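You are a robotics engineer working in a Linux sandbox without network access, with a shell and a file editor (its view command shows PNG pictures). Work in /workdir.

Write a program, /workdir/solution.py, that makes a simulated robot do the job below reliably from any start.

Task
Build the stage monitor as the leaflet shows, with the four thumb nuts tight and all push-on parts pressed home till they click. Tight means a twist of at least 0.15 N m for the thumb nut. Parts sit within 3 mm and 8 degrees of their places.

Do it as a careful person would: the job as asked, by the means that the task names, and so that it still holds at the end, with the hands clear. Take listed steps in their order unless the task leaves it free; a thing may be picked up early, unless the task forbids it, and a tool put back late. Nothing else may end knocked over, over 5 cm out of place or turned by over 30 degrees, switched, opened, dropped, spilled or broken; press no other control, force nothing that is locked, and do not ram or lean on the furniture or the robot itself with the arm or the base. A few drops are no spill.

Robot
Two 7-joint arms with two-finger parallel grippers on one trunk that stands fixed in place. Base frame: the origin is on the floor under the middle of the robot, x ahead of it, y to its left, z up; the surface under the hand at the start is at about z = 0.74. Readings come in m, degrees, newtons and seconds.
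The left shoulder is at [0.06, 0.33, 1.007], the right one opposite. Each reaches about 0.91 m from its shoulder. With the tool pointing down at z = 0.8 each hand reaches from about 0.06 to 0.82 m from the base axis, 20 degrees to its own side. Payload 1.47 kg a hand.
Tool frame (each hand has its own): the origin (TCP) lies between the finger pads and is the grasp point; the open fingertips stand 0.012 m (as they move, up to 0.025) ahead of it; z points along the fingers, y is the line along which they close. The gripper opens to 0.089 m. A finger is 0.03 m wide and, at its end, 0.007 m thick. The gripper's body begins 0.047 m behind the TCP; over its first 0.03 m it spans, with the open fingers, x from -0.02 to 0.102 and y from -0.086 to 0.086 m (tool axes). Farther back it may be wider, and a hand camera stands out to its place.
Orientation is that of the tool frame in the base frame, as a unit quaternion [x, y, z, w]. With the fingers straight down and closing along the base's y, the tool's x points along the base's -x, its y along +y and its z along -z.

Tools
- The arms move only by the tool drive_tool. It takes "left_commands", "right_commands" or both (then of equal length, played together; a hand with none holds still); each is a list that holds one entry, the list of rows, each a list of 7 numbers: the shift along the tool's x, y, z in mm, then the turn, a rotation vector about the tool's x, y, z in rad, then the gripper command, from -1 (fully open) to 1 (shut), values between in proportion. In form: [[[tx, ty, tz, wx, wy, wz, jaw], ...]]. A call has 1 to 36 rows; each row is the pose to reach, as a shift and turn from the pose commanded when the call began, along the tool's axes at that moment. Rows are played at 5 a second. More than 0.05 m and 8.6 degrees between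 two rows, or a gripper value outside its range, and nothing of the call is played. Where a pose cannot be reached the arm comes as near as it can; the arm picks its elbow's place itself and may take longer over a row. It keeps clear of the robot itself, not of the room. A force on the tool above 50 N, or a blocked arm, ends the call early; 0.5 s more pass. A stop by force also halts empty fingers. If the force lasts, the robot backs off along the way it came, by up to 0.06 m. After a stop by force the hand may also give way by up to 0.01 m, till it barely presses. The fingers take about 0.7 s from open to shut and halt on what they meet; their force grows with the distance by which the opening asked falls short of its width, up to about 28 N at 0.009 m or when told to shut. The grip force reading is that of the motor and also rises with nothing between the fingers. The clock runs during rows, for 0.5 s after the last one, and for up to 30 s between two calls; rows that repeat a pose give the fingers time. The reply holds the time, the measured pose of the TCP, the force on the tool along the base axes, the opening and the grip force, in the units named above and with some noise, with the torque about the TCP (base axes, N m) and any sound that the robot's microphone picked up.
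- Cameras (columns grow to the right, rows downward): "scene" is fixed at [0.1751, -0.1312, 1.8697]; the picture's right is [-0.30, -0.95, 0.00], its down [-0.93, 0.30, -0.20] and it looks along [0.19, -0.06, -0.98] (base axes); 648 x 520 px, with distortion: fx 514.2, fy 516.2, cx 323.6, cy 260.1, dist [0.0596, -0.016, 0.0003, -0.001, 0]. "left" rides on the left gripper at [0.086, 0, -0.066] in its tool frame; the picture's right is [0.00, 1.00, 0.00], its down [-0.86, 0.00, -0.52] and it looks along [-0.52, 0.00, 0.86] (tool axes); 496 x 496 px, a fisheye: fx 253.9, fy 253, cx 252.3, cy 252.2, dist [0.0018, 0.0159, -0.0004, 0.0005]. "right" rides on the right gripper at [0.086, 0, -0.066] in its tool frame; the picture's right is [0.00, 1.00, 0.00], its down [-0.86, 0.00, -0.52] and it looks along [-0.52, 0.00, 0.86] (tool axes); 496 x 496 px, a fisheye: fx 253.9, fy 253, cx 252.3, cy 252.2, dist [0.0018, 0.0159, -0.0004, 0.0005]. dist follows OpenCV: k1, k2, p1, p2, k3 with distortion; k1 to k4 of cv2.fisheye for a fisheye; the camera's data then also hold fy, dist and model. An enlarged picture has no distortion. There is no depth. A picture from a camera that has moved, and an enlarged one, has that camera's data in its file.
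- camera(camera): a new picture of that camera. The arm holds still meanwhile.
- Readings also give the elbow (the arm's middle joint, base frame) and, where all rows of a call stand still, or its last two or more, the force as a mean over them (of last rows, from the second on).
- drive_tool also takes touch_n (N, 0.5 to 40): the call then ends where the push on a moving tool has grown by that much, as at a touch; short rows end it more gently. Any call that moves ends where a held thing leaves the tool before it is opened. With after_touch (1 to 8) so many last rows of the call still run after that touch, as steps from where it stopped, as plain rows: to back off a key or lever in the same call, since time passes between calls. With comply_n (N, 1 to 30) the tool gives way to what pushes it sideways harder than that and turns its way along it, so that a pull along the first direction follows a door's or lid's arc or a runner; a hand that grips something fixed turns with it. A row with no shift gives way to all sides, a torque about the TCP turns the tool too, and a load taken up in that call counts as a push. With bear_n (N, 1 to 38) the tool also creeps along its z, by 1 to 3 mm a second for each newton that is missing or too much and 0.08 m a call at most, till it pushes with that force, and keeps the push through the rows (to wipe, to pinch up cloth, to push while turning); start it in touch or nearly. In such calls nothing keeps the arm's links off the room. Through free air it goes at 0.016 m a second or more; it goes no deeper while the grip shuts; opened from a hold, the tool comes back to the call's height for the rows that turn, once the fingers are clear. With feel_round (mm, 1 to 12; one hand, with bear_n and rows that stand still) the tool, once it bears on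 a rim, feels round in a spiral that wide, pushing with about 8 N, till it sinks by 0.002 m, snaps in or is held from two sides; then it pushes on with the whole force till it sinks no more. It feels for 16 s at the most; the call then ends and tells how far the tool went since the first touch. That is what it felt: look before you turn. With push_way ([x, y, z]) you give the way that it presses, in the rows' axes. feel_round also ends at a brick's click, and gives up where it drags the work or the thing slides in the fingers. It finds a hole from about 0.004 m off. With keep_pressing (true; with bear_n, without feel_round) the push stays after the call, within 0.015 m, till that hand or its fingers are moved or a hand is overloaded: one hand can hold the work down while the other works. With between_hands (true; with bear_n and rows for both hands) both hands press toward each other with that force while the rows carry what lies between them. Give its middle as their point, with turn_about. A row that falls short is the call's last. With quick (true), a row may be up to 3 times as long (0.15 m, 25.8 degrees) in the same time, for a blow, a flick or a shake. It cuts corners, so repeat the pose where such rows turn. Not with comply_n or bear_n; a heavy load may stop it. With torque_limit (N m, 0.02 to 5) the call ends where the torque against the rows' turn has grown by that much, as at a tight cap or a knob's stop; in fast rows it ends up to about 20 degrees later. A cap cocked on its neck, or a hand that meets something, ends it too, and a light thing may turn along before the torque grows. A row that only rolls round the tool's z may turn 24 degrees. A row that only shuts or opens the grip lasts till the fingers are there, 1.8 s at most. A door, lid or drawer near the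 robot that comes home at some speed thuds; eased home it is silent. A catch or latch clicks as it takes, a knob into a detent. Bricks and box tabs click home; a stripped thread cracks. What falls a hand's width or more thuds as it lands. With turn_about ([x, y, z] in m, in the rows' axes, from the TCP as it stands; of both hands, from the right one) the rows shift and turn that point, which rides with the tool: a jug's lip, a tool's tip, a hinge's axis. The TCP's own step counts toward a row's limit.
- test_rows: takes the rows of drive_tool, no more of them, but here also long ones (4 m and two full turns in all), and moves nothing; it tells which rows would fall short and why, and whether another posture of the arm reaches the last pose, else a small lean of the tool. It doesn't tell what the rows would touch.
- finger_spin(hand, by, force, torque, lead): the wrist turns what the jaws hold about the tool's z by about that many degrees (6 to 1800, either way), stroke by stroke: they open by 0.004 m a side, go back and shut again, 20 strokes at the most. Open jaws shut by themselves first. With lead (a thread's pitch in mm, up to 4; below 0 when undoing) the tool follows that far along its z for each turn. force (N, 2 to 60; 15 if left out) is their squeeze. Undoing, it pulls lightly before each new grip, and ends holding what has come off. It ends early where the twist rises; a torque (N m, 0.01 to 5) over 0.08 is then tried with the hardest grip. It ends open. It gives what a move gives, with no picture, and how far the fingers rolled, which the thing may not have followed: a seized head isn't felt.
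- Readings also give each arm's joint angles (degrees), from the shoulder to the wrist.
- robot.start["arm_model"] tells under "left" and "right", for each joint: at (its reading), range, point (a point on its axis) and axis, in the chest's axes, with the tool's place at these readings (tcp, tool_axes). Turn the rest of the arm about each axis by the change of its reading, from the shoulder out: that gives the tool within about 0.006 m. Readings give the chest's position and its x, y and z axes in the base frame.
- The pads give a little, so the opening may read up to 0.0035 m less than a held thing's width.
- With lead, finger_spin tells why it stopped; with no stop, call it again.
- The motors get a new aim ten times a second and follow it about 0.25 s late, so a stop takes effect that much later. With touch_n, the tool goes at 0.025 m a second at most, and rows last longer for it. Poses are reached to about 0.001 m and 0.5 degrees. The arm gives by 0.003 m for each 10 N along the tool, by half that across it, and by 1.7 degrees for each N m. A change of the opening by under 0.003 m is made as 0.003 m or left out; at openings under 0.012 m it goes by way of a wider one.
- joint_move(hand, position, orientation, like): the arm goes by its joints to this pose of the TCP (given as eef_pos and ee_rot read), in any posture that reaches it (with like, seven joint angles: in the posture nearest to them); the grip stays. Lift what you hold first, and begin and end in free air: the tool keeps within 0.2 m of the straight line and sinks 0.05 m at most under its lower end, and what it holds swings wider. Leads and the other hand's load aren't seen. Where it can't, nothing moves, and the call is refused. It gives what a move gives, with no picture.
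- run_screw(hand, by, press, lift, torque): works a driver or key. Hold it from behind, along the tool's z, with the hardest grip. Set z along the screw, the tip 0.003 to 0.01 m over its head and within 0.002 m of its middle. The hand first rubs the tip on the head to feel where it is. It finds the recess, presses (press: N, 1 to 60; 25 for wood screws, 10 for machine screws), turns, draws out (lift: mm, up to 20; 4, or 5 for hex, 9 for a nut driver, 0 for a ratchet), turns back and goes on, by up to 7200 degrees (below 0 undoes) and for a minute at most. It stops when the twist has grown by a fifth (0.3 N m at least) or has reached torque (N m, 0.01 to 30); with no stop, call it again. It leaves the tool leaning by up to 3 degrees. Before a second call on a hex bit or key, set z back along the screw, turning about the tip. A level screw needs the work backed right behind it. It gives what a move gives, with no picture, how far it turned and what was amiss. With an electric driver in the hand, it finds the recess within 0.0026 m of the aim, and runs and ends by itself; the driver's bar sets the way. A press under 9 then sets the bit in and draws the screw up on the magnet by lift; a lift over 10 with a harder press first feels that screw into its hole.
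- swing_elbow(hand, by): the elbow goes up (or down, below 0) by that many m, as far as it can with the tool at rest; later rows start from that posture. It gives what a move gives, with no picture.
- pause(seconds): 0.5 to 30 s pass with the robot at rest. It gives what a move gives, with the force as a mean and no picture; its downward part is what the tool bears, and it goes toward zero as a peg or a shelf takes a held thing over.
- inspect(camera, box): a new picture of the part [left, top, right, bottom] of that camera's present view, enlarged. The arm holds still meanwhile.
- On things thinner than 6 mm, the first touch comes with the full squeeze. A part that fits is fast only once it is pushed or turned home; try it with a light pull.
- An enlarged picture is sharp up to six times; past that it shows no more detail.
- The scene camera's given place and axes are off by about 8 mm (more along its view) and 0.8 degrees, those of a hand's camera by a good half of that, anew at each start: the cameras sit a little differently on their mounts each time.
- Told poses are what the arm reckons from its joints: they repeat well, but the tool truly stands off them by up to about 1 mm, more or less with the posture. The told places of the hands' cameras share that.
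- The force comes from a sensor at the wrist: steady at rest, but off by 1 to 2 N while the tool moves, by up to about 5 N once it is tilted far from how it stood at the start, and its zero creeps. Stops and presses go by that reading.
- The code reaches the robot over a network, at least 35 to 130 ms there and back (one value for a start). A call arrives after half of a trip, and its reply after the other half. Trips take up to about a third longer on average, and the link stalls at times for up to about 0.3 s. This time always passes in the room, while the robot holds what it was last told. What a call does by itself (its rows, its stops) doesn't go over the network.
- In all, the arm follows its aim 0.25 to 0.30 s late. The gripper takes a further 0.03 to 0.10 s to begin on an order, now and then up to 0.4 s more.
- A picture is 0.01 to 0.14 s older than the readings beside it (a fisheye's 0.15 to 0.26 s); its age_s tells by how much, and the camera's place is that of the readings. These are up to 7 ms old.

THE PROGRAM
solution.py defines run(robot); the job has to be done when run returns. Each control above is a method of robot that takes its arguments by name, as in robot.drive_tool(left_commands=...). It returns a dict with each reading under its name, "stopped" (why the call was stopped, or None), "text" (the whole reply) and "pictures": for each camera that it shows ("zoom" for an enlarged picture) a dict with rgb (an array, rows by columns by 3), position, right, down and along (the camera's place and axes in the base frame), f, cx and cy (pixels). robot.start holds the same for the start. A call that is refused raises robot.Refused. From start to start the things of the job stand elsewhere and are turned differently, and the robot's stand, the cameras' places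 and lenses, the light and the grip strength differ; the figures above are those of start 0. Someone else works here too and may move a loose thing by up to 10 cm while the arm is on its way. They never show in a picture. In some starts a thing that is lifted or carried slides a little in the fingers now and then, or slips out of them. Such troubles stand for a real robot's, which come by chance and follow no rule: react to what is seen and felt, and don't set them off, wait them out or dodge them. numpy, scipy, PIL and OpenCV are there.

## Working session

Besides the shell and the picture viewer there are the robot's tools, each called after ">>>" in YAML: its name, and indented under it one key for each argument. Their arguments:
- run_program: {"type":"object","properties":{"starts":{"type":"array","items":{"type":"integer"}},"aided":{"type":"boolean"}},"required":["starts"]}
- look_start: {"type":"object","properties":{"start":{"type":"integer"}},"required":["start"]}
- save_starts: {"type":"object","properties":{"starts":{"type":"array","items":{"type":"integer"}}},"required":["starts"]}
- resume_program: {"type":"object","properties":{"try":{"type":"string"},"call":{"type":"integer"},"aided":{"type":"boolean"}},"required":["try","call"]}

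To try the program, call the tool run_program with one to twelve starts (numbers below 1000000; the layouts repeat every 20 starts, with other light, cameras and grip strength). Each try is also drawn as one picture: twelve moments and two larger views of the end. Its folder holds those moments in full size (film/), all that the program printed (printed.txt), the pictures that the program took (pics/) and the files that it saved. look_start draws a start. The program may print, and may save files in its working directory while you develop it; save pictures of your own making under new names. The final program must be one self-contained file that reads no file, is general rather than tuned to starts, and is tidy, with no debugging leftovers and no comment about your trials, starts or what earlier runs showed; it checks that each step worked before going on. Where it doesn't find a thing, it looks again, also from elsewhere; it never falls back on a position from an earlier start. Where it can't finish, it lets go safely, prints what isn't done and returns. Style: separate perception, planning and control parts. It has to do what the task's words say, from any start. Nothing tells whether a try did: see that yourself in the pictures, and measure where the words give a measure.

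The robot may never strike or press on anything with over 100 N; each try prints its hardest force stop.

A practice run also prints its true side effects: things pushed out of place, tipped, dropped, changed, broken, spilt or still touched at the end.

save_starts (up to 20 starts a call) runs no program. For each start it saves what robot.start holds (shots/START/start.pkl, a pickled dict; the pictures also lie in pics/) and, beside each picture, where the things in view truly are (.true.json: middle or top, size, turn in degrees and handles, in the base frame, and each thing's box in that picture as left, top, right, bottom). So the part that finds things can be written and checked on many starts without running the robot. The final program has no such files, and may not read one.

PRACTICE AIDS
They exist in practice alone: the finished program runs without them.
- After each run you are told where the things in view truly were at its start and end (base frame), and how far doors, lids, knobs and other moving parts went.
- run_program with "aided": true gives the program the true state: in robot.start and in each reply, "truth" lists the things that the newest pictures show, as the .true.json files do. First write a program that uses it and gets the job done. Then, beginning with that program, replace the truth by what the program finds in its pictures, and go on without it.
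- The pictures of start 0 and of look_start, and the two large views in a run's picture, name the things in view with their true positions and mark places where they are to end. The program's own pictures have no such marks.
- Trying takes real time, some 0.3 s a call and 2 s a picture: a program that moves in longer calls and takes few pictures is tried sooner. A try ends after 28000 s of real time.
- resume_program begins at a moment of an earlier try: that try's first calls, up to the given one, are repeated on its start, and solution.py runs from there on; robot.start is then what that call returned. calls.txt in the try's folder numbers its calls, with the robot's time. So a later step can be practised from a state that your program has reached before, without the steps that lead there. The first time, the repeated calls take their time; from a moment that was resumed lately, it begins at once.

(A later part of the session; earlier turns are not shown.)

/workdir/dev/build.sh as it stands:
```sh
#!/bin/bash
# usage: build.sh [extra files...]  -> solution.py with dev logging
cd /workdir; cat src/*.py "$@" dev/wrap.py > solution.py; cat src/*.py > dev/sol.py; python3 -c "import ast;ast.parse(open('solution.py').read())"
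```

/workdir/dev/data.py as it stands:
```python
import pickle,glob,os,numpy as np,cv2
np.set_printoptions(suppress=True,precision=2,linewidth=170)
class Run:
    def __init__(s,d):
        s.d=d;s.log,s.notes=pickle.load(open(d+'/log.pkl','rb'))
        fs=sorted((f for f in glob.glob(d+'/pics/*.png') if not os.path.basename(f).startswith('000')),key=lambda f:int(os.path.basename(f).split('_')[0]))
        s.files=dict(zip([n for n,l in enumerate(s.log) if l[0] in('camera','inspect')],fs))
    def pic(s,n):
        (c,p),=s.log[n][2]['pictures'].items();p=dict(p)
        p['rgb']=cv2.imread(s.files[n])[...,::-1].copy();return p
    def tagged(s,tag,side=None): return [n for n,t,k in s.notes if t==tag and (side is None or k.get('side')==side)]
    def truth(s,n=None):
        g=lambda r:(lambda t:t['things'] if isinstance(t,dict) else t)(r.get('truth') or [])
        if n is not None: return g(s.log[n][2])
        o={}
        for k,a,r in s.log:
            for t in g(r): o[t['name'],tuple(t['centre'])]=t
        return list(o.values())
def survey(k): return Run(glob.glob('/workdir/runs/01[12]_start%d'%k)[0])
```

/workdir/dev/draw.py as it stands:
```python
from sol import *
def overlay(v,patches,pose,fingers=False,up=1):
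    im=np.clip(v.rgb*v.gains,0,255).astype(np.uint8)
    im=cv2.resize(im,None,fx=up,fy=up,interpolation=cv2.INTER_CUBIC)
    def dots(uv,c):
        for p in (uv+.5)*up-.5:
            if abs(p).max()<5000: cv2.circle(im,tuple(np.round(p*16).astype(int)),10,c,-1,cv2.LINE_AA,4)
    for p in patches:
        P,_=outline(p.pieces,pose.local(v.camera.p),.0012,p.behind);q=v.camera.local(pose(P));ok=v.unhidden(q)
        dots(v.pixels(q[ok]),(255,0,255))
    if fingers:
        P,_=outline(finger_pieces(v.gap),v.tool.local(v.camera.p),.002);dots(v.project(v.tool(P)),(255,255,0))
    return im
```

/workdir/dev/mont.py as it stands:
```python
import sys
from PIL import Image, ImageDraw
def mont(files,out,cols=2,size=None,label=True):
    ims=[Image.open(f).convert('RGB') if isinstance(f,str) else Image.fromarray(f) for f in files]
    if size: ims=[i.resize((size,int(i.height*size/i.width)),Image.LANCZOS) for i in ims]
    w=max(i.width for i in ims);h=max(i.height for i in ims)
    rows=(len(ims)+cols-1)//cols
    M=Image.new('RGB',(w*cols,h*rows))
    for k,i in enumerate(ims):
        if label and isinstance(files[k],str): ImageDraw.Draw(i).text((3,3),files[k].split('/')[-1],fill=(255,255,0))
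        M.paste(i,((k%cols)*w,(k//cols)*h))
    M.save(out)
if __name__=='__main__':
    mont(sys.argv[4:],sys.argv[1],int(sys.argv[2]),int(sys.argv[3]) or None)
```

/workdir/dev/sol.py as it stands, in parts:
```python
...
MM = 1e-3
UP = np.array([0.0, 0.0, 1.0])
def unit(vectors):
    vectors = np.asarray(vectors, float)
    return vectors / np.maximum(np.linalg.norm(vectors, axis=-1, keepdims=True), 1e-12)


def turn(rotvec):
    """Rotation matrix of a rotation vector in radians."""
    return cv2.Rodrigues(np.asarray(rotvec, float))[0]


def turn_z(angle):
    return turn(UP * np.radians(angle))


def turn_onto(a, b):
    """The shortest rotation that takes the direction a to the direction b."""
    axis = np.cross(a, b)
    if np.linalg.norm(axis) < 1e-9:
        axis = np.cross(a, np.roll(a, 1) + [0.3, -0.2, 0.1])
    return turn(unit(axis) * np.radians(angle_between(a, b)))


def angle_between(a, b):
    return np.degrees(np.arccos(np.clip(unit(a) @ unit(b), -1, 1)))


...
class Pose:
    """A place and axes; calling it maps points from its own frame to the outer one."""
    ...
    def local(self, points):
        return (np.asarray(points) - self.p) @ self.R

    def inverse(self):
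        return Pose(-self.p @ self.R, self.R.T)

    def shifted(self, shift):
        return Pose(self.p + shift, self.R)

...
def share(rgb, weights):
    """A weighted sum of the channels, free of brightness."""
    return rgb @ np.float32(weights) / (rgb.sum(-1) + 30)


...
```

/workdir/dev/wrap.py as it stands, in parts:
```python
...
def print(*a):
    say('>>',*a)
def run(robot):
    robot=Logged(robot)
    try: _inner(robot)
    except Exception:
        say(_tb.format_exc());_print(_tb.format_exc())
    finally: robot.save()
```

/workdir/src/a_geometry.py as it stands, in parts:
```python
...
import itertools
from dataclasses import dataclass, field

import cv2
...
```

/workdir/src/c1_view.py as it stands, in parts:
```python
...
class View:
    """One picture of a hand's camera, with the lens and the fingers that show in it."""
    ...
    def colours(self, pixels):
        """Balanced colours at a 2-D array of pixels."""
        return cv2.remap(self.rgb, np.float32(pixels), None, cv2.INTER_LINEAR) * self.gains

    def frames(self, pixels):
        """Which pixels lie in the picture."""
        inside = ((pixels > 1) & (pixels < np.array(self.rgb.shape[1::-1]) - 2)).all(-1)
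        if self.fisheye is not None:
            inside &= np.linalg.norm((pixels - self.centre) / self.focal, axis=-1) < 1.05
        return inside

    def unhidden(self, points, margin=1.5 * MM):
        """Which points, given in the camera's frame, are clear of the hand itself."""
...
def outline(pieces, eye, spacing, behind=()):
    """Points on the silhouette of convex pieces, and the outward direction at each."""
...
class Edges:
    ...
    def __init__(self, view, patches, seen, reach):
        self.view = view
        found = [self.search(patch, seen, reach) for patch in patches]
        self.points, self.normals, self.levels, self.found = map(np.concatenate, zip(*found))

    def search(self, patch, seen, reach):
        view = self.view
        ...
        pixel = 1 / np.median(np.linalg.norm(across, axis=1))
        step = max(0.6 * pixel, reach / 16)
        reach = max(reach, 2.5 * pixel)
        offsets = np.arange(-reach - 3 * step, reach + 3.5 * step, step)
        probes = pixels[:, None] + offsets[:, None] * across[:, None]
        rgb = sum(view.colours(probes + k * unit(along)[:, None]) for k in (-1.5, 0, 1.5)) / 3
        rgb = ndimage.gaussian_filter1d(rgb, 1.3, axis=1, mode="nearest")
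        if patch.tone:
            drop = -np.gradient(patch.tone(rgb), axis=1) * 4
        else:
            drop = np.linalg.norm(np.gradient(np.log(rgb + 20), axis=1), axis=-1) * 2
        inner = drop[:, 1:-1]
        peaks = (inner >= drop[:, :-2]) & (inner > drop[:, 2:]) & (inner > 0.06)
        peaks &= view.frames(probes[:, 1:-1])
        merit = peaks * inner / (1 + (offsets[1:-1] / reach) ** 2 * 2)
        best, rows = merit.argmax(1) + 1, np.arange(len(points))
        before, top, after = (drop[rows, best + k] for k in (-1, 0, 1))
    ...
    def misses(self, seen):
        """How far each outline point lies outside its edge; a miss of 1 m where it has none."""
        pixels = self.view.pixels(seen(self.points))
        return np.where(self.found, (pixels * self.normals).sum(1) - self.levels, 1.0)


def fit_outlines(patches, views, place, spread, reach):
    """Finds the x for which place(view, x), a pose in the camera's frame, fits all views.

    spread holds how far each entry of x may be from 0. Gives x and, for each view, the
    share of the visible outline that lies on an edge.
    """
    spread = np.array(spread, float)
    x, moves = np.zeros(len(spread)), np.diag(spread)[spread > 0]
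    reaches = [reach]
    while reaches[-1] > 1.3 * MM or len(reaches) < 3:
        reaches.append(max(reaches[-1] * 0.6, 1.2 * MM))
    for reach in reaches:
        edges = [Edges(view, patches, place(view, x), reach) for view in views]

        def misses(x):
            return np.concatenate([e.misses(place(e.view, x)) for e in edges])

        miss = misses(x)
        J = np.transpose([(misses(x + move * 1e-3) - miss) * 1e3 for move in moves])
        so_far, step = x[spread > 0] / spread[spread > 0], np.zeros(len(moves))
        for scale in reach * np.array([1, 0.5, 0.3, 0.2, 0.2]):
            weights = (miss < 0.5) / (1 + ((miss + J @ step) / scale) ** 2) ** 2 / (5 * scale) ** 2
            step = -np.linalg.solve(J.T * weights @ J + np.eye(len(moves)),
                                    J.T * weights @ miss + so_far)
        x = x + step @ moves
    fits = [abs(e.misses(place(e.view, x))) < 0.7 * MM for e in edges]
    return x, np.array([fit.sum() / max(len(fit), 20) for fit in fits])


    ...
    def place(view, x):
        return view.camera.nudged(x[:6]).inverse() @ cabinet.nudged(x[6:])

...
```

View /tmp/m.png

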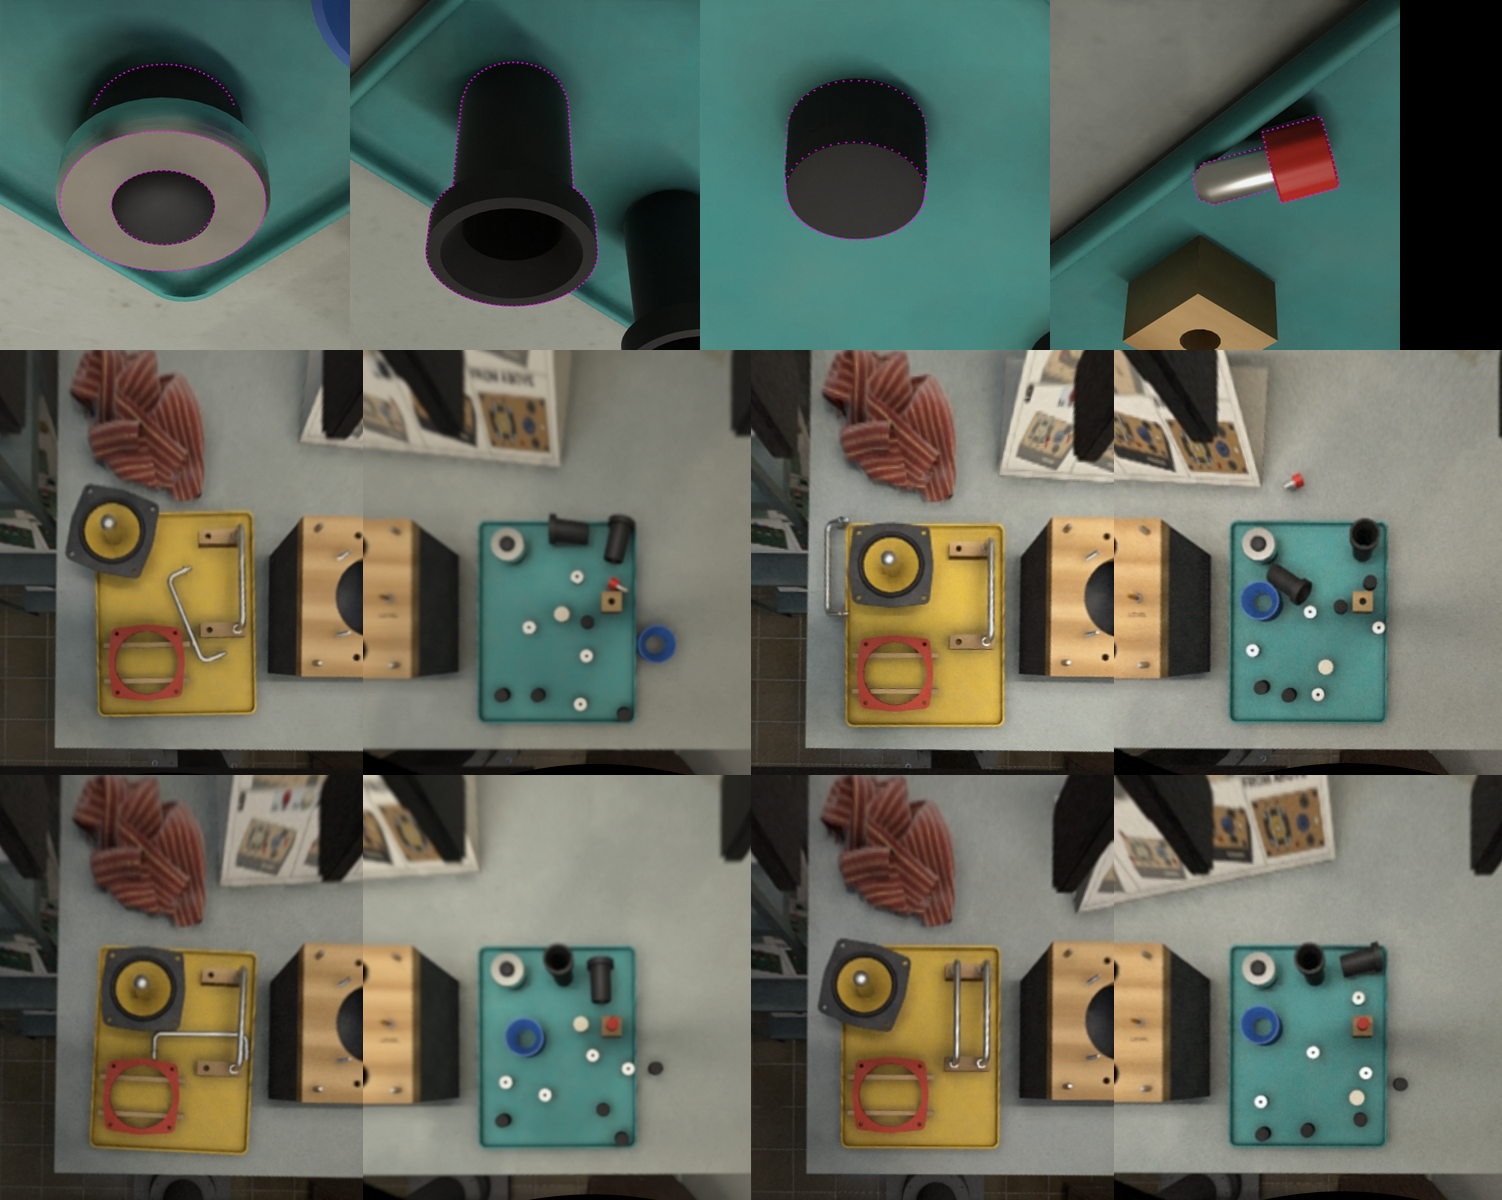

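```bash
cd /workdir; cat > src/b_things.py <<'E'
# ======================================================================================
# The things of the job
# ======================================================================================

TABLE = 0.74
CABINET_TOP = TABLE + 0.1
TRAY_FLOOR = TABLE + 0.005
WOOD = np.array([195.0, 155.0, 105.0])  # pictures are balanced so that the baffle has this colour


@dataclass(frozen=True)
class Tone:
    """Turns colours into a number that is high on one material; 0.1 is a faint step."""
    measure: object
    least: float = -9.0  # the material never reads lower than this

    def __neg__(self):
        return Tone(lambda rgb: -self.measure(rgb))


def hue(weights, least):
    """A tone that does not depend on brightness."""
    return Tone(lambda rgb: rgb @ np.float32(weights) / (rgb.sum(-1) + 30), least)


DARK = Tone(lambda rgb: -np.log(rgb.max(-1) + 15) / 2, -2.42)
PALE = Tone(lambda rgb: np.log(rgb.min(-1) + 15) / 2, 2.2)
WOODY = Tone(lambda rgb: rgb @ np.float32([1, 0, -0.5]) / 120, 0.2)
TAN = hue((2.5, -2, -0.5), 0.1)
BLUE = hue((0, -1.5, 1.5), 0.1)
RED = hue((1.3, -1.6, 0.3), 0.15)
YELLOW = hue((0.5, 1, -1.5), 0.2)
TEAL = hue((-1.6, 0.8, 0.8), 0.08)


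# Shapes are convex pieces, each given by its corners; their arguments are in millimetres.
def ring(radius, z, x=0, y=0, count=48):
    a = np.linspace(0, 2 * np.pi, count, endpoint=False)
    return np.c_[x + radius * np.cos(a), y + radius * np.sin(a), np.full(count, z)] * MM


def drum(*profile, x=0, y=0):
    """A body of revolution through (radius, height) pairs."""
    return np.vstack([ring(radius, z, x, y) for radius, z in profile])


def block(xs, ys, zs):
    return np.array(list(itertools.product(xs, ys, zs))) * MM


def rod(start, end, radius):
    circle = ring(radius, 0, count=16) @ turn_onto(UP, np.subtract(end, start)).T
    return np.vstack([circle + np.array(point) * MM for point in (start, end)])


def lugged_plate(*heights):
    """The outline that gasket and woofer share."""
    return np.vstack([ring(radius, z, x, y) for z in heights
                      for x, y, radius in [(0, 0, 58), *((x, y, 9) for x, y in LUGS)]])


def bent_bar():
    bend = [(60 + 12 * np.cos(a), 0, 29 + 12 * np.sin(a)) for a in np.linspace(0, np.pi / 2, 3)]
    path = [(72, 0, 1), *bend]
    path += [(-x, y, z) for x, y, z in path[::-1]]
    return [rod(start, end, 5) for start, end in zip(path, path[1:])]


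@dataclass
class Patch:
    """Convex pieces whose joint outline shows in a tone or, with None, in any contrast."""
    tone: Tone
    pieces: list
    behind: list = ()  # pieces that may hide some of that outline


@dataclass(eq=False)
class Kind:
    """A kind of thing, in its own frame: the origin under its middle, z up as it is fitted."""
    name: str
    patches: list
    solid: list
    count: int = 1
    grain: float = 1.3 * MM  # the pixel size at which it is searched for
    symmetry: float = 0  # the turn about z that leaves it alike; 0 for a round thing
    rests: tuple = (0,)  # the tilts about x at which it comes to rest
    holds: list = ()  # where the pads may close: (point in mm, direction of the gripped rod)
    width: float = 0  # of what the pads close on
    depth: float = 4.5 * MM  # how far the fingertips reach past the hold
    seats: list = ()  # on the cabinet, in mm
    entry: float = 0  # how far above its seat it begins to engage
    clicks: bool = False

    @property
    def corners(self):
        return np.vstack(self.solid)

    @property
    def middle(self):
        return (self.corners.min(0) + self.corners.max(0)) / 2

    @property
    def size(self):
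        return np.linalg.norm(self.corners - self.middle, axis=1).max()


@dataclass(eq=False)
class Thing:
    kind: Kind
    pose: Pose
    support: float = 1.0  # the share of its outline that the pictures bear out

    @property
    def middle(self):
        return self.pose(self.kind.middle)

    @property
    def tilt(self):
        return angle_between(self.pose.axis, UP)


LUGS = [(-45, -45), (45, 45), (-45, 45), (45, -45)]
STUDS = [(x, y + 62) for x, y in LUGS]
CORNER_PINS = [(-79, -134), (79, -134), (79, 134), (-79, 134)]
HOLES = [(0, 62, 49), (0, -60, 20.5), (-62, -82, 16.2), (62, -82, 16.2), (-66, -14, 5.2),
         (-72, 39, 4.2), (-72, 85, 4.2), (72, 39, 4.2), (72, 85, 4.2)]

CABINET = Kind(
    "cabinet", grain=4 * MM, symmetry=360,
    patches=[Patch(WOODY, [block((-95, 95), (-150, 150), (0,))]),
             *(Patch(-WOODY, [ring(r, 0, x, y)]) for x, y, r in HOLES)],
    solid=[block((-95, 95), (-150, 150), (-100, 0)), drum((3, 0), (3, 12.5), y=-124),
           *(drum((2.5, 0), (2.5, 17), x=x, y=y) for x, y in STUDS),
           *(drum((4, 0), (4, 8.5), x=x, y=y) for x, y in CORNER_PINS)])


def tray(name, tone):
    return Kind(name, [Patch(tone, [block((-160, 160), (-125, 125), (0, 11))])],
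                [block((-160, 160), (-125, 125), (0, 5)),
                 *(block((-160, 160), (y * 120, y * 125), (0, 12)) for y in (-1, 1)),
                 *(block((x * 155, x * 160), (-125, 125), (0, 12)) for x in (-1, 1))],
                grain=4 * MM, symmetry=180)


TRAYS = [tray("teal tray", TEAL), tray("yellow tray", YELLOW)]
FUSE_BLOCK = Kind("fuse block", [Patch(TAN, [block((-15, 15), (-15, 15), (19,))])],
                  [block((-15, 15), (-15, 15), (0, 19))], symmetry=90)
BAR_STAND = Kind("bar stand", [Patch(TAN, [block((-12, 12), (-36, 36), (0, 14))])],
                 [block((-12, 12), (-36, 36), (0, 14))], count=2, grain=2 * MM, symmetry=180)

TUBE_SOLID = [drum((15, 0), (16, 3), (16, 49)), drum((21, 48.5), (21, 58.5))]
TUBE = Kind(
    "port tube", [Patch(DARK, TUBE_SOLID)], TUBE_SOLID, count=2, grain=2.5 * MM,
    rests=(0, 84, 180), holds=[((0, 0, 53.5), UP)], width=42 * MM,
    seats=[(-62, -82, -48.5), (62, -82, -48.5)], entry=48.5 * MM)

GASKET = Kind(
    "gasket",
    [Patch(RED, [lugged_plate(0, 5)]), Patch(-RED, [ring(48, 5)]),
     *(Patch(None, [ring(3.3, 5, x, y)]) for x, y in LUGS)],
    [lugged_plate(0, 5)], grain=2.5 * MM, symmetry=90,
    holds=[((51.5 * x, 51.5 * y, 2.5), (y, x, 0)) for x, y in ((1, 0), (-1, 0), (0, 1), (0, -1))],
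    width=11 * MM, depth=4 * MM, seats=[(0, 62, 0)], entry=17 * MM)

WOOFER_PLUG = drum((11, 45), (11, 64), (8, 71), (2, 74))
WOOFER = Kind(
    "woofer",
    [Patch(DARK, [lugged_plate(47, 50)]), Patch(YELLOW, [ring(38.2, 49.7)], [WOOFER_PLUG]),
     *(Patch(None, [ring(3.3, 50, x, y)], [WOOFER_PLUG]) for x, y in LUGS)],
    [lugged_plate(46, 50), drum((30, 0), (46, 46)), WOOFER_PLUG], grain=2.5 * MM, symmetry=90,
    holds=[((0, 0, 58), UP)], width=22 * MM, depth=6 * MM, seats=[(0, 62, -41)], entry=41 * MM)

NUT_SOLID = [drum((10, 0), (10, 10.8), (9.5, 11.7))]
NUT = Kind(
    "thumb nut",
    [Patch(None, [ring(9.6, 11.7)]), Patch(None, [ring(2.7, 11.7)]), Patch(None, NUT_SOLID)],
    NUT_SOLID, count=4, grain=1.1 * MM, holds=[((0, 0, 7.5), UP)], width=21 * MM, depth=4 * MM,
    seats=[(x, y, 8.5) for x, y in STUDS], entry=8.5 * MM)

TWEETER_FLANGE = drum((25, 17.5), (25, 28), (23.7, 29.7))
TWEETER = Kind(
    "tweeter",
    [Patch(None, [ring(23.7, 29.7)]),
     Patch(DARK, [drum((12, 29.7), (10.4, 32.2), (6, 35), (0.5, 36))]),
     Patch(DARK, [drum((18.5, 0), (18.5, 17.5))], [TWEETER_FLANGE * (1.04, 1.04, 1)])],
    [drum((19, 0), (19, 17.5)), TWEETER_FLANGE], grain=1.8 * MM,
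    holds=[((0, 0, 24), UP)], width=50 * MM, depth=5 * MM, seats=[(0, -60, -19)], entry=19 * MM)

HORN_SOLID = [drum((28.8, 0), (29, 24.2))]
HORN = Kind(
    "horn", [Patch(BLUE, HORN_SOLID)], HORN_SOLID, grain=2 * MM, holds=[((0, 0, 16), UP)],
    width=58 * MM, depth=7 * MM, seats=[(0, -60, 0)], entry=16 * MM, clicks=True)

BAR = Kind(
    "guard bar", [Patch(None, bent_bar())], bent_bar(), count=2, grain=2.2 * MM, symmetry=180,
    rests=(0, 94, -94), holds=[((0, 0, 41), (1, 0, 0))], width=10 * MM, depth=7 * MM,
    seats=[(0, 39, -11), (0, 85, -11)], entry=11 * MM, clicks=True)

FUSE_CAP, FUSE_STEM = drum((8.5, 18.2), (8.5, 32)), drum((3, 0), (5, 3), (5, 18.2))
FUSE = Kind(
    "fuse", [Patch(RED, [FUSE_CAP]), Patch(None, [FUSE_STEM], [drum((9.5, 17.2), (9.5, 32))])],
    [FUSE_CAP, FUSE_STEM], rests=(0, 88), holds=[((0, 0, 25), UP)], width=17 * MM,
    seats=[(-66, -14, -18)], entry=18 * MM, clicks=True)

KNOB_SOLID = [drum((11.5, 0), (11.5, 16.3))]
KNOB = Kind(
    "level knob", [Patch(PALE, [ring(11.4, 16.3)]), Patch(None, KNOB_SOLID)], KNOB_SOLID,
    holds=[((0, 0, 10), UP)], width=23 * MM, depth=5 * MM, seats=[(0, -124, 2)],
    entry=10.5 * MM, clicks=True)

BUMPER_SOLID = [drum((11.1, 0), (11, 8.5), (10.7, 13.3))]
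BUMPER = Kind(
    "bumper", [Patch(DARK, BUMPER_SOLID)], BUMPER_SOLID, count=4, holds=[((0, 0, 8), UP)],
    width=22 * MM, seats=[(x, y, 0) for x, y in CORNER_PINS], entry=8.5 * MM, clicks=True)

LEAFLET_ORDER = [TUBE, GASKET, WOOFER, NUT, TWEETER, HORN, BAR, FUSE, KNOB, BUMPER]

FULL_GAP = 0.0889
CAMERA_MOUNT = Pose((0.0864, 0, -0.066),
                    np.transpose([(0, 1, 0), (-0.8559, 0, -0.5171), (-0.5171, 0, 0.8559)]))


def fingertip(gap):
    """How far the fingertips stand ahead of the TCP; they swing on 55 mm links."""
    return np.sqrt(0.055 ** 2 - (gap / 2 - 0.009) ** 2) - 0.03


def finger_pieces(gap):
    """Convex pieces that cover both fingers, in the tool's frame."""
    y, z = gap / 2 / MM, fingertip(gap) / MM
    pad = np.vstack([block((-15, 15), (y, y + 7), (z,)), block((-15, 15), (y, y + 13), (z - 45,))])
    links = np.vstack([block((-17, 17), (y + 3, y + 28), (z - 38,)),
                       block((-19, 19), (12, max(y + 28, 52)), (-50,))])
    return [piece * (1, side, 1) for piece in (pad, links) for side in (1, -1)]


E
python3 - <<'E'
s=open('src/c1_view.py').read()
s=s.replace("patch.tone(rgb)","patch.tone.measure(rgb)").replace("BAFFLE","CABINET.patches")
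s=s.replace("""        self.points, self.normals, self.levels, self.found = map(np.concatenate, zip(*found))
""","""        self.points, self.normals, self.levels, self.found = map(np.concatenate, zip(*found))
        self.weights = np.concatenate([np.full(len(f[0]), 1 / (len(f[0]) + 30)) for f in found])
""")
s=s.replace("""    fits = [abs(e.misses(place(e.view, x))) < 0.7 * MM for e in edges]
    return x, np.array([fit.sum() / max(len(fit), 20) for fit in fits])
""","""    return x, np.array([e.support(place(e.view, x)) for e in edges])
""")
s=s.replace("""

def fit_outlines(""","""
    def support(self, seen):
        \"\"\"The share of the visible outline that lies on an edge; small patches count more.\"\"\"
        return (abs(self.misses(seen)) < 0.7 * MM) @ self.weights / max(self.weights.sum(), 0.3)


def fit_outlines(""")
open('src/c1_view.py','w').write(s)
E
cat > src/c2_find.py <<'E'
def plan_view(view, centre, half, grain):
    """The picture laid on the level plane through centre, and where it shows that plane."""
    count = int(np.ceil(half / grain))
    ticks = (np.arange(4 * count + 2) - 2 * count - 0.5) * grain / 2
    x, y = np.meshgrid(ticks, ticks)
    points = view.camera.local(centre + np.dstack([x, y, np.zeros_like(x)]))
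    pixels = view.pixels(points)
    rgb = cv2.resize(view.colours(pixels), None, fx=0.5, fy=0.5, interpolation=cv2.INTER_AREA)
    return rgb, view.frames(pixels[::2, ::2]) & view.unhidden(points[::2, ::2], 5 * MM)


def edge_directions(rgb, tone):
    """Per pixel a complex number of size up to 1: the way out of the tone's material.

    Without a tone either side may be the brighter one, so the angle is doubled.
    """
    layers = np.log(rgb + 20) / 2 if tone is None else np.maximum(tone.measure(rgb), tone.least)
    down, right = np.gradient(cv2.GaussianBlur(np.float32(layers), (0, 0), 1.1), axis=(0, 1))
    slope = -(right + 1j * down)
    if tone is None:
        squared = (slope ** 2).mean(-1)
        return squared / (abs(squared) + 0.012 ** 2)
    return slope / np.hypot(abs(slope), 0.02)


def resting_poses(kind, centre):
    """The ways the kind can rest, with its middle over centre and its foot at that height."""
    step = np.degrees(2.4 * kind.grain / kind.size)
    for tilt in kind.rests:
        span = kind.symmetry or (0 if tilt % 180 == 0 else 360)
        for yaw in np.arange(0, span + 1e-3, step):
            R = turn_z(yaw) @ turn([np.radians(tilt), 0, 0])
            foot = 0 if kind is CABINET else (kind.corners @ R.T)[:, 2].min()
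            yield Pose(centre - np.r_[(R @ kind.middle)[:2], foot], R)


def match(kind, view, centre, radius, least):
    """Things of the kind within the square round centre whose outlines score at least so."""
    eye, grain = view.camera.p, kind.grain
    plane = centre + UP * max(kind.middle[2], 0)
    wing = int(1.5 * kind.size / grain) + 2
    rgb, shown = plan_view(view, plane, radius + wing * grain, grain)
    main = kind.patches[0].tone
    if main and (shown & (main.measure(rgb) > main.least + 0.08)).sum() < 20:
        return []
    fields = {tone: edge_directions(rgb, tone) * shown for tone in {p.tone for p in kind.patches}}
    fields = {tone: np.float32(np.dstack([f.real, f.imag])) for tone, f in fields.items()}

    def on_plane(points):
        flat = eye + (points - eye) * (plane[2] - eye[2]) / (points[:, 2:] - eye[2]) - plane
        return (flat[:, 0] + 1j * flat[:, 1]) / grain

    poses, scores = list(resting_poses(kind, centre)), []
    for pose in poses:
        stencils = {tone: np.zeros((2 * wing + 1,) * 2, complex) for tone in fields}
        for patch in kind.patches:
            points, outward = outline(patch.pieces, pose.local(eye), grain, patch.behind)
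            at = on_plane(pose(points))
            normal = (on_plane(pose(points + np.cross(unit(points - pose.local(eye)), outward) * MM))
                      - at) * 1j
            normal = (normal / abs(normal)) ** (1 if patch.tone else 2)
            cells = [np.clip(np.rint(v).astype(int) + wing, 0, 2 * wing) for v in (at.imag, at.real)]
            np.add.at(stencils[patch.tone], tuple(cells), normal)
        total = sum(abs(stencil).sum() for stencil in stencils.values())
        scores.append(sum(cv2.matchTemplate(fields[tone], np.float32(np.dstack([s.real, s.imag])),
                                            cv2.TM_CCORR) for tone, s in stencils.items()) / total)
    best, which = np.max(scores, 0), np.argmax(scores, 0)
    peaks = (best >= ndimage.maximum_filter(best, 7)) & (best > least)
    things = [Thing(kind, poses[which[i, j]].shifted(np.r_[np.array([j, i]) - len(best) // 2, 0] * grain),
                    best[i, j]) for i, j in np.argwhere(peaks)]
    return sorted(things, key=lambda thing: -thing.support)


def refine(thing, views, reach, rise=4.0):
    """The thing fitted to the views; it may be some millimetres higher or lower than thought."""
    kind, middle = thing.kind, thing.middle
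    lean = 0 if kind in (CABINET, FUSE_BLOCK, BAR_STAND, *TRAYS) else 0.02
    if 15 < thing.tilt < 165:
        lean = 0.15

    def moved(x):
        return Pose(middle + x[:3], turn(x[3:])) @ thing.pose.shifted(-middle)

    x, support = fit_outlines(kind.patches, views, lambda view, x: view.camera.inverse() @ moved(x),
                              [0.01, 0.01, rise * MM, lean, lean, 0.15], reach)
    return Thing(kind, moved(x), support.min())


E
dev/build.sh; cd dev; cat > fake.py <<'E'
from data import *
from draw import *
from mont import mont
cal=pickle.load(open('/workdir/dev/cal.pkl','rb'))
class FakeEye:
    def __init__(s,k,side,j):
        r=survey(k);s.m,p,R,s.g=cal[k][side];n=r.tagged('survey',side)[j];cnt=9 if side=='right' else 4
        s.V=[View(r.pic(i),.0889,s.m,s.g) for i in range(n,n+cnt+1)];s.cab=Pose(p,R);s.wide=s.V[0];s.pic=r.pic(n+1);s.run=r;s.n=0
    def zoom(s,P,half):
        s.n+=1
        q=s.wide.camera.local(P);f=min(248/(half/q[2]*np.linalg.norm(q)/q[2]),1100)
        pic=dict(s.pic,f=f,cx=248-f*q[0]/q[2],cy=248-f*q[1]/q[2]);pic.pop('fy',0)
        u,v=np.meshgrid(np.arange(496),np.arange(496));d=np.dstack([(u-pic['cx'])/f,(v-pic['cy'])/f,u*0+1.])
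        out=np.zeros((496,496,3),np.uint8)
        for V in s.V:
            px=V.pixels(d);ok=V.frames(px)
            if ok.any(): out[ok]=cv2.remap(V.rgb,np.float32(px),None,cv2.INTER_LINEAR)[ok]
        pic['rgb']=out;return View(pic,.0889,s.m,s.g)
NAMES={'woofer gasket':GASKET,'yellow-cone woofer':WOOFER,'dome tweeter':TWEETER,'port tube':TUBE,'thumb nut':NUT,'tweeter horn':HORN,'guard bar':BAR,'rubber bumper':BUMPER,'level knob':KNOB,'red fuse':FUSE}
E
cat > t_match.py <<'E'
from fake import *
import time,collections
res=collections.defaultdict(lambda:([],[]));tm=collections.Counter()
for k in range(0,20):
  for side,kinds,off in(('right',[TUBE,TWEETER,HORN,NUT,BUMPER,KNOB,FUSE,FUSE_BLOCK],(-.0,-.36)),('left',[GASKET,WOOFER,BAR,BAR_STAND],(-.02,.3))):
    e=FakeEye(k,side,0);T=e.run.truth()
    for kind in kinds:
        t=time.time();found=[]
        for dx in(-.11,.11):
            for dy in(-.1,.1): found+=match(kind,e.wide,np.r_[e.cab.p[:2]+off+[dx,dy],.745],.115,.3)
        tm[kind.name]+=(time.time()-t)/20
        found.sort(key=lambda t:-t.support);keep=[]
        for f in found:
            if all(np.linalg.norm(f.middle-g.middle)>.012 for g in keep): keep.append(f)
        tr=[np.array(t['centre']) for t in T if NAMES[t['name']] is kind and kind not in(KNOB,FUSE)]
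        if not tr: tr=[f.middle for f in keep[:kind.count]]
        for c in tr: res[kind.name][0].append((round(float(max([f.support for f in keep if np.linalg.norm((f.middle-c)[:2])<.012]+[0])),2),k))
        res[kind.name][1].append(round(float(max([f.support for f in keep if all(np.linalg.norm((f.middle-c)[:2])>.012 for c in tr)]+[0])),2))
for n,(a,b) in res.items(): print(n,'%.2fs'%tm[n],'true min',sorted(a)[:5],'med',np.median([x[0] for x in a]),'false',sorted(b)[::-4])
E
python3 t_match.py
```

```text
port tube 0.56s true min [(0.74, 1), (0.8, 10), (0.8, 19), (0.81, 11), (0.82, 2)] med 0.9 false [0.71, 0.67, 0.66, 0.65, 0.64]
tweeter 0.15s true min [(0.89, 6), (0.9, 10), (0.9, 11), (0.91, 0), (0.91, 1)] med 0.925 false [0.82, 0.78, 0.77, 0.76, 0.75]
horn 0.10s true min [(0.57, 2), (0.59, 17), (0.6, 12), (0.6, 13), (0.6, 14)] med 0.62 false [0.0, 0.0, 0.0, 0.0, 0.0]
thumb nut 0.24s true min [(0.38, 4), (0.4, 8), (0.51, 18), (0.8, 8), (0.81, 1)] med 0.92 false [0.83, 0.81, 0.8, 0.79, 0.78]
bumper 0.18s true min [(0.86, 1), (0.86, 13), (0.87, 2), (0.87, 6), (0.87, 10)] med 0.96 false [0.92, 0.9, 0.89, 0.88, 0.8]
level knob 0.21s true min [(0.85, 16), (0.86, 3), (0.86, 4), (0.86, 10), (0.86, 18)] med 0.92 false [0.89, 0.87, 0.85, 0.85, 0.83]
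fuse 1.05s true min [(0.44, 10), (0.67, 6), (0.67, 17), (0.68, 2), (0.71, 0)] med 0.805 false [0.83, 0.56, 0.5, 0.48, 0.46]
fuse block 0.45s true min [(0.51, 1), (0.57, 0), (0.63, 5), (0.69, 18), (0.72, 17)] med 0.75 false [0.49, 0.43, 0.0, 0.0, 0.0]
gasket 1.15s true min [(0.82, 6), (0.82, 8), (0.84, 3), (0.84, 9), (0.84, 14)] med 0.86 false [0.0, 0.0, 0.0, 0.0, 0.0]
woofer 1.20s true min [(0.67, 1), (0.74, 8), (0.75, 3), (0.75, 13), (0.75, 15)] med 0.79 false [0.0, 0.0, 0.0, 0.0, 0.0]
guard bar 4.46s true min [(0.56, 2), (0.63, 19), (0.65, 7), (0.65, 18), (0.67, 8)] med 0.725 false [0.81, 0.8, 0.79, 0.78, 0.77]
bar stand 0.47s true min [(0.64, 5), (0.65, 4), (0.65, 4), (0.65, 11), (0.65, 16)] med 0.67 false [0.69, 0.67, 0.66, 0.65, 0.65]
```

```bash
cd /workdir/dev; cat > t_ver.py <<'E'
from fake import *
import time,collections,sys
from multiprocessing import Pool
def one(k):
  out=[]
  for side,kinds,off in(('right',[TRAYS[0],FUSE_BLOCK,TWEETER,HORN,TUBE,FUSE,NUT,KNOB,BUMPER],(-.0,-.36)),('left',[TRAYS[1],GASKET,WOOFER,BAR,BAR_STAND],(-.02,.3))):
    e=FakeEye(k,side,0);e2=FakeEye(k,side,1);T=e.run.truth()
    for kind in kinds:
        found=[]
        z=.74 if kind in TRAYS else .753 if kind is GASKET else .745
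        for dx in(-.11,.11):
            for dy in(-.1,.1): found+=match(kind,e.wide,np.r_[e.cab.p[:2]+off+[dx,dy],z],.115,.35)
        found.sort(key=lambda t:-t.support);keep=[]
        for f in found:
            if all(np.linalg.norm(f.middle-g.middle)>.012 for g in keep): keep.append(f)
        tr=[np.array(t['centre']) for t in T if NAMES[t['name']] is kind and kind not in(KNOB,FUSE)]
        for i,f in enumerate(keep[:kind.count+3]):
            V=[x.zoom(f.middle,kind.size+.015) for x in(e,e2)]
            m=match(kind,V[0],np.r_[f.middle[:2],z],.012,.2)
            if not m: continue
            a=refine(m[0],V[:1],2*kind.grain);b=refine(a,V,.003)
            d=min([b.middle-c for c in tr],key=np.linalg.norm) if tr else None
            ok=(np.linalg.norm(d)<.012) if tr else i<kind.count
            out.append((kind.name,k,bool(ok),f.support,m[0].support,a.support,b.support,d,b.pose.p,b.pose.R))
  return out
if __name__=='__main__':
    R=sum(Pool(2).map(one,range(20)),[]);pickle.dump(R,open('/tmp/ver.pkl','wb'))
    for n in dict.fromkeys(r[0] for r in R):
        t=[r for r in R if r[0]==n and r[2]];f=[r for r in R if r[0]==n and not r[2]]
        sh=lambda L:' '.join('%d:%.2f/%.2f/%.2f'%(r[1],*r[4:7]) for r in L)
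        print(n,len(t),'med %.2f'%np.median([r[6] for r in t]),'T',sh(sorted(t,key=lambda r:r[6])[:4]),'| F',sh(sorted(f,key=lambda r:-r[6])[:4]))
        if t[0][7] is not None: D=np.array([r[7] for r in t])*1e3;print('    err',np.median(D,0),D.std(0),abs(D-np.median(D,0)).max(0))
E
time OMP_NUM_THREADS=1 python3 t_ver.py
```

```text
teal tray 20 med 0.91 T 3:0.88/0.91/0.76 0:0.77/0.85/0.85 7:0.85/0.86/0.86 4:0.83/0.86/0.86 | F 18:0.48/0.62/0.63 2:0.48/0.53/0.53 11:0.63/0.52/0.52 17:0.64/0.51/0.51
fuse block 20 med 0.55 T 1:0.57/0.19/0.19 0:0.81/0.45/0.44 6:0.91/0.50/0.49 4:0.89/0.50/0.52 | F 1:0.67/0.50/0.50 0:0.75/0.45/0.44 11:0.45/0.33/0.33 2:0.48/0.34/0.29
tweeter 20 med 0.91 T 6:0.94/0.92/0.75 17:0.95/0.98/0.80 10:0.94/0.98/0.84 1:0.95/0.99/0.84 | F 2:0.79/0.34/0.35 8:0.79/0.31/0.34 10:0.80/0.37/0.34 14:0.81/0.32/0.33
    err [-0.37 -0.7  -1.61] [0.83 0.88 0.64] [1.7  2.54 1.38]
horn 20 med 0.89 T 0:0.84/0.64/0.66 6:0.81/0.78/0.78 10:0.78/0.77/0.78 11:0.86/0.82/0.80 | F 
    err [0.2  0.06 0.63] [0.73 0.51 0.46] [1.45 1.24 1.06]
port tube 48 med 0.79 T 6:0.82/0.29/0.17 1:0.81/0.38/0.24 17:0.86/0.47/0.27 1:0.82/0.38/0.28 | F 5:0.62/0.25/0.25 1:0.69/0.34/0.21 4:0.66/0.22/0.19 6:0.67/0.21/0.19
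    err [ 0.04 -0.17 -0.22] [1.69 1.41 0.83] [6.61 4.31 1.79]
fuse 20 med 0.48 T 1:0.89/0.56/0.04 0:0.88/0.33/0.06 3:0.92/0.40/0.16 8:0.87/0.51/0.20 | F 17:0.97/0.92/0.94 17:0.96/0.94/0.94 17:0.96/0.92/0.94 6:0.97/0.92/0.91
thumb nut 77 med 0.86 T 11:0.92/0.50/0.51 19:0.91/0.57/0.56 8:0.85/0.80/0.68 0:0.96/0.68/0.69 | F 11:0.77/0.37/0.40 0:0.74/0.37/0.40 9:0.75/0.40/0.40 11:0.75/0.40/0.39
    err [-0.03  0.04  0.68] [0.69 0.68 0.91] [1.73 1.91 2.33]
level knob 20 med 0.94 T 6:0.82/0.30/0.22 4:0.90/0.28/0.24 7:0.88/0.35/0.29 15:0.88/0.42/0.31 | F 7:0.96/0.98/0.98 15:0.93/0.99/0.98 10:0.96/0.98/0.96 18:0.94/0.94/0.93
bumper 80 med 0.98 T 1:0.94/0.56/0.52 11:0.98/0.56/0.59 0:0.97/0.61/0.60 0:0.86/0.62/0.61 | F 1:0.91/0.41/0.39 1:0.91/0.39/0.37 17:0.93/0.62/0.35 17:0.93/0.58/0.35
    err [ 0.    0.18 -1.85] [0.72 1.03 1.49] [2.02 3.83 5.35]
yellow tray 20 med 0.84 T 4:0.79/0.78/0.78 8:0.80/0.78/0.78 12:0.80/0.78/0.78 13:0.78/0.80/0.79 | F 0:0.76/0.80/0.80 13:0.78/0.80/0.79 1:0.53/0.54/0.54 18:0.48/0.51/0.50
gasket 20 med 0.81 T 5:0.88/0.97/0.72 6:0.86/0.95/0.76 0:0.90/0.97/0.77 1:0.96/0.98/0.78 | F 
    err [ 0.13 -0.29  2.45] [0.68 0.58 0.36] [1.71 1.16 1.02]
woofer 20 med 0.94 T 13:0.78/0.86/0.74 6:0.81/0.98/0.87 1:0.74/0.95/0.87 2:0.88/0.99/0.89 | F 
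    err [-0.8  -1.06  0.78] [0.72 1.02 0.51] [2.   2.53 1.19]
guard bar 20 med 0.83 T 4:0.79/0.55/0.15 6:0.72/0.47/0.34 0:0.80/0.37/0.38 0:0.77/0.77/0.71 | F 12:0.76/0.35/0.35 15:0.71/0.40/0.33 15:0.68/0.37/0.33 7:0.64/0.33/0.33
    err [ 0.54 -0.47 -0.5 ] [1.47 1.66 1.04] [5.42 6.58 3.78]
bar stand 40 med 0.31 T 1:0.77/0.42/0.02 0:0.60/0.09/0.07 16:0.65/0.36/0.09 17:0.64/0.20/0.10 | F 3:0.66/0.43/0.45 7:0.68/0.38/0.41 15:0.66/0.42/0.40 3:0.67/0.40/0.40
real	6m57.746s
user	12m31.476s
sys	0m4.631s
```

```bash
cd /workdir; python3 - <<'E'
s=open('src/c2_find.py').read()
a=s.index('def resting_poses');b=s.index('def match')
s=s[:a]+'''def resting_poses(kind, tilt, centre):
    """The kind at that tilt in every heading, its middle over centre and its foot level with it."""
    span = kind.symmetry or (0 if tilt % 180 == 0 else 360)
    count = int(np.ceil(np.radians(span) * kind.size / (2.4 * kind.grain))) or 1
    for yaw in np.arange(count) * span / count:
        R = turn_z(yaw) @ turn([np.radians(tilt), 0, 0])
        foot = 0 if kind is CABINET else (kind.corners @ R.T)[:, 2].min()
        yield Pose(centre - np.r_[(R @ kind.middle)[:2], foot], R)


def stencils(kind, pose, eye, plane, wing):
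    """By tone, the edge directions that the kind would show in a plan view round plane."""
    def laid_flat(points):
        points = pose(points)
        flat = eye + (points - eye) * (plane[2] - eye[2]) / (points[:, 2:] - eye[2]) - plane
        return (flat[:, 0] + 1j * flat[:, 1]) / kind.grain

    drawn = {patch.tone: np.zeros((2 * wing + 1,) * 2, complex) for patch in kind.patches}
    for patch in kind.patches:
        points, outward = outline(patch.pieces, pose.local(eye), kind.grain, patch.behind)
        at = laid_flat(points)
        along = laid_flat(points + np.cross(unit(points - pose.local(eye)), outward) * MM) - at
        cells = [np.clip(np.rint(v).astype(int) + wing, 0, 2 * wing) for v in (at.imag, at.real)]
        np.add.at(drawn[patch.tone], tuple(cells), (1j * along / abs(along)) ** (1 if patch.tone else 2))
    total = sum(abs(stencil).sum() for stencil in drawn.values())
    return {tone: stencil / total for tone, stencil in drawn.items()}


def two_layers(image):
    return np.float32(np.dstack([image.real, image.imag]))


def match(kind, view, centre, radius, least, tilts=None):
    """Guesses at the kind in the square round centre whose outlines score at least so much."""
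    plane = centre + UP * max(kind.middle[2], 0)
    wing = int(1.5 * kind.size / kind.grain) + 2
    rgb, shown = plan_view(view, plane, radius + wing * kind.grain, kind.grain)
    main = kind.patches[0].tone
    if main and (shown & (main.measure(rgb) > main.least + 0.08)).sum() < 20:
        return []
    fields = {tone: two_layers(edge_directions(rgb, tone) * shown)
              for tone in {patch.tone for patch in kind.patches}}
    guesses = []
    for tilt in kind.rests if tilts is None else tilts:
        poses = list(resting_poses(kind, tilt, centre))
        scores = np.array([
            sum(cv2.matchTemplate(fields[tone], two_layers(stencil), cv2.TM_CCORR)
                for tone, stencil in stencils(kind, pose, view.camera.p, plane, wing).items())
            for pose in poses])
        peaks = scores >= ndimage.maximum_filter(scores, (9, 7, 7), mode=("wrap", "nearest", "nearest"))
        for k, i, j in np.argwhere(peaks & (scores > least)):
            shift = (np.array([j, i]) - scores.shape[1] // 2) * kind.grain
            guesses.append(Thing(kind, poses[k].shifted([*shift, 0]), scores[k, i, j]))
    return sorted(guesses, key=lambda guess: -guess.support)


'''+s[s.index('def refine'):]
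s+='''def identify(kind, view, centre, radius):
    """The best fit of the kind near centre in a close view, or None."""
    guesses = match(kind, view, centre, radius, 0.3)
    fits = [refine(guess, [view], 2.2 * kind.grain) for guess in guesses[:5]
            if guess.support > guesses[0].support - 0.15]
    return max(fits, key=lambda thing: thing.support, default=None)


'''
open('src/c2_find.py','w').write(s)
s=open('src/b_things.py').read()
s=s.replace("    @property\n    def corners","    @cached_property\n    def corners").replace("    @property\n    def middle(self):\n        return (self.corners","    @cached_property\n    def middle(self):\n        return (self.corners").replace("    @property\n    def size","    @cached_property\n    def size")
open('src/b_things.py','w').write(s)
s=open('src/a_geometry.py').read()
s=s.replace("from dataclasses import dataclass, field","from dataclasses import dataclass\nfrom functools import cached_property")
open('src/a_geometry.py','w').write(s)
s=open('dev/fake.py').read()
s=s.replace("""        for V in s.V:
            px=V.pixels(d);ok=V.frames(px)
            if ok.any(): out[ok]=cv2.remap(V.rgb,np.float32(px),None,cv2.INTER_LINEAR)[ok]
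""","""        for V in s.V[1:]+s.V[:1]:
            if V is s.V[0]:
                ok=out.max(-1)==0
                if ok.any(): out[ok]=cv2.remap(V.rgb,np.float32(V.pixels(d)),None,cv2.INTER_LINEAR)[ok]
            else:
                a=V.focal[0]/f;M=np.array([[a,0,V.centre[0]-a*pic['cx']],[0,a,V.centre[1]-a*pic['cy']]])
                x=M[0,0]*np.arange(496)+M[0,2];y=M[1,1]*np.arange(496)+M[1,2];ok=((y>1)&(y<494))[:,None]&((x>1)&(x<494))
                if ok.any(): out[ok]=cv2.warpAffine(V.rgb,M,(496,496),flags=cv2.INTER_LINEAR|cv2.WARP_INVERSE_MAP)[ok]
""")
open('dev/fake.py','w').write(s)
E
dev/build.sh; cd dev; cat > t_show.py <<'E'
from fake import *
R=pickle.load(open('/tmp/ver.pkl','rb'));K={k.name:k for k in LEAFLET_ORDER+[FUSE_BLOCK,BAR_STAND]}
ims=[]
for n,ks in(('port tube',(6,1,17,13)),('fuse',(1,0,3,8,18,10,2,17)),('fuse block',(1,6)),('bar stand',(1,16)),('guard bar',(4,6,0,2))):
    for k in ks:
        c=[r for r in R if r[0]==n and r[1]==k and r[2]] or [r for r in R if r[0]==n and r[1]==k]
        r=min(c,key=lambda r:r[6]);kind=K[n];P=Pose(r[8],r[9])(kind.middle)
        if (n,k)==('guard bar',2): P=np.array([.507,.237,.752])
        e=FakeEye(k,'left' if 'bar' in n else 'right',0);v=e.zoom(P,kind.size+.015)
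        t=identify(kind,v,np.r_[P[:2],.745],.015)
        im=overlay(v,kind.patches,t.pose);cv2.putText(im,'%d s%.2f t%.0f z%.0f'%(k,t.support,t.tilt,t.pose(kind.corners)[:,2].min()*1e3),(5,30),0,1,(255,255,255),2);ims.append(im)
mont(ims,'/tmp/m.png',5,300)
E
time python3 t_show.py
```

```text
real	0m8.916s
user	0m8.786s
sys	0m0.232s
```

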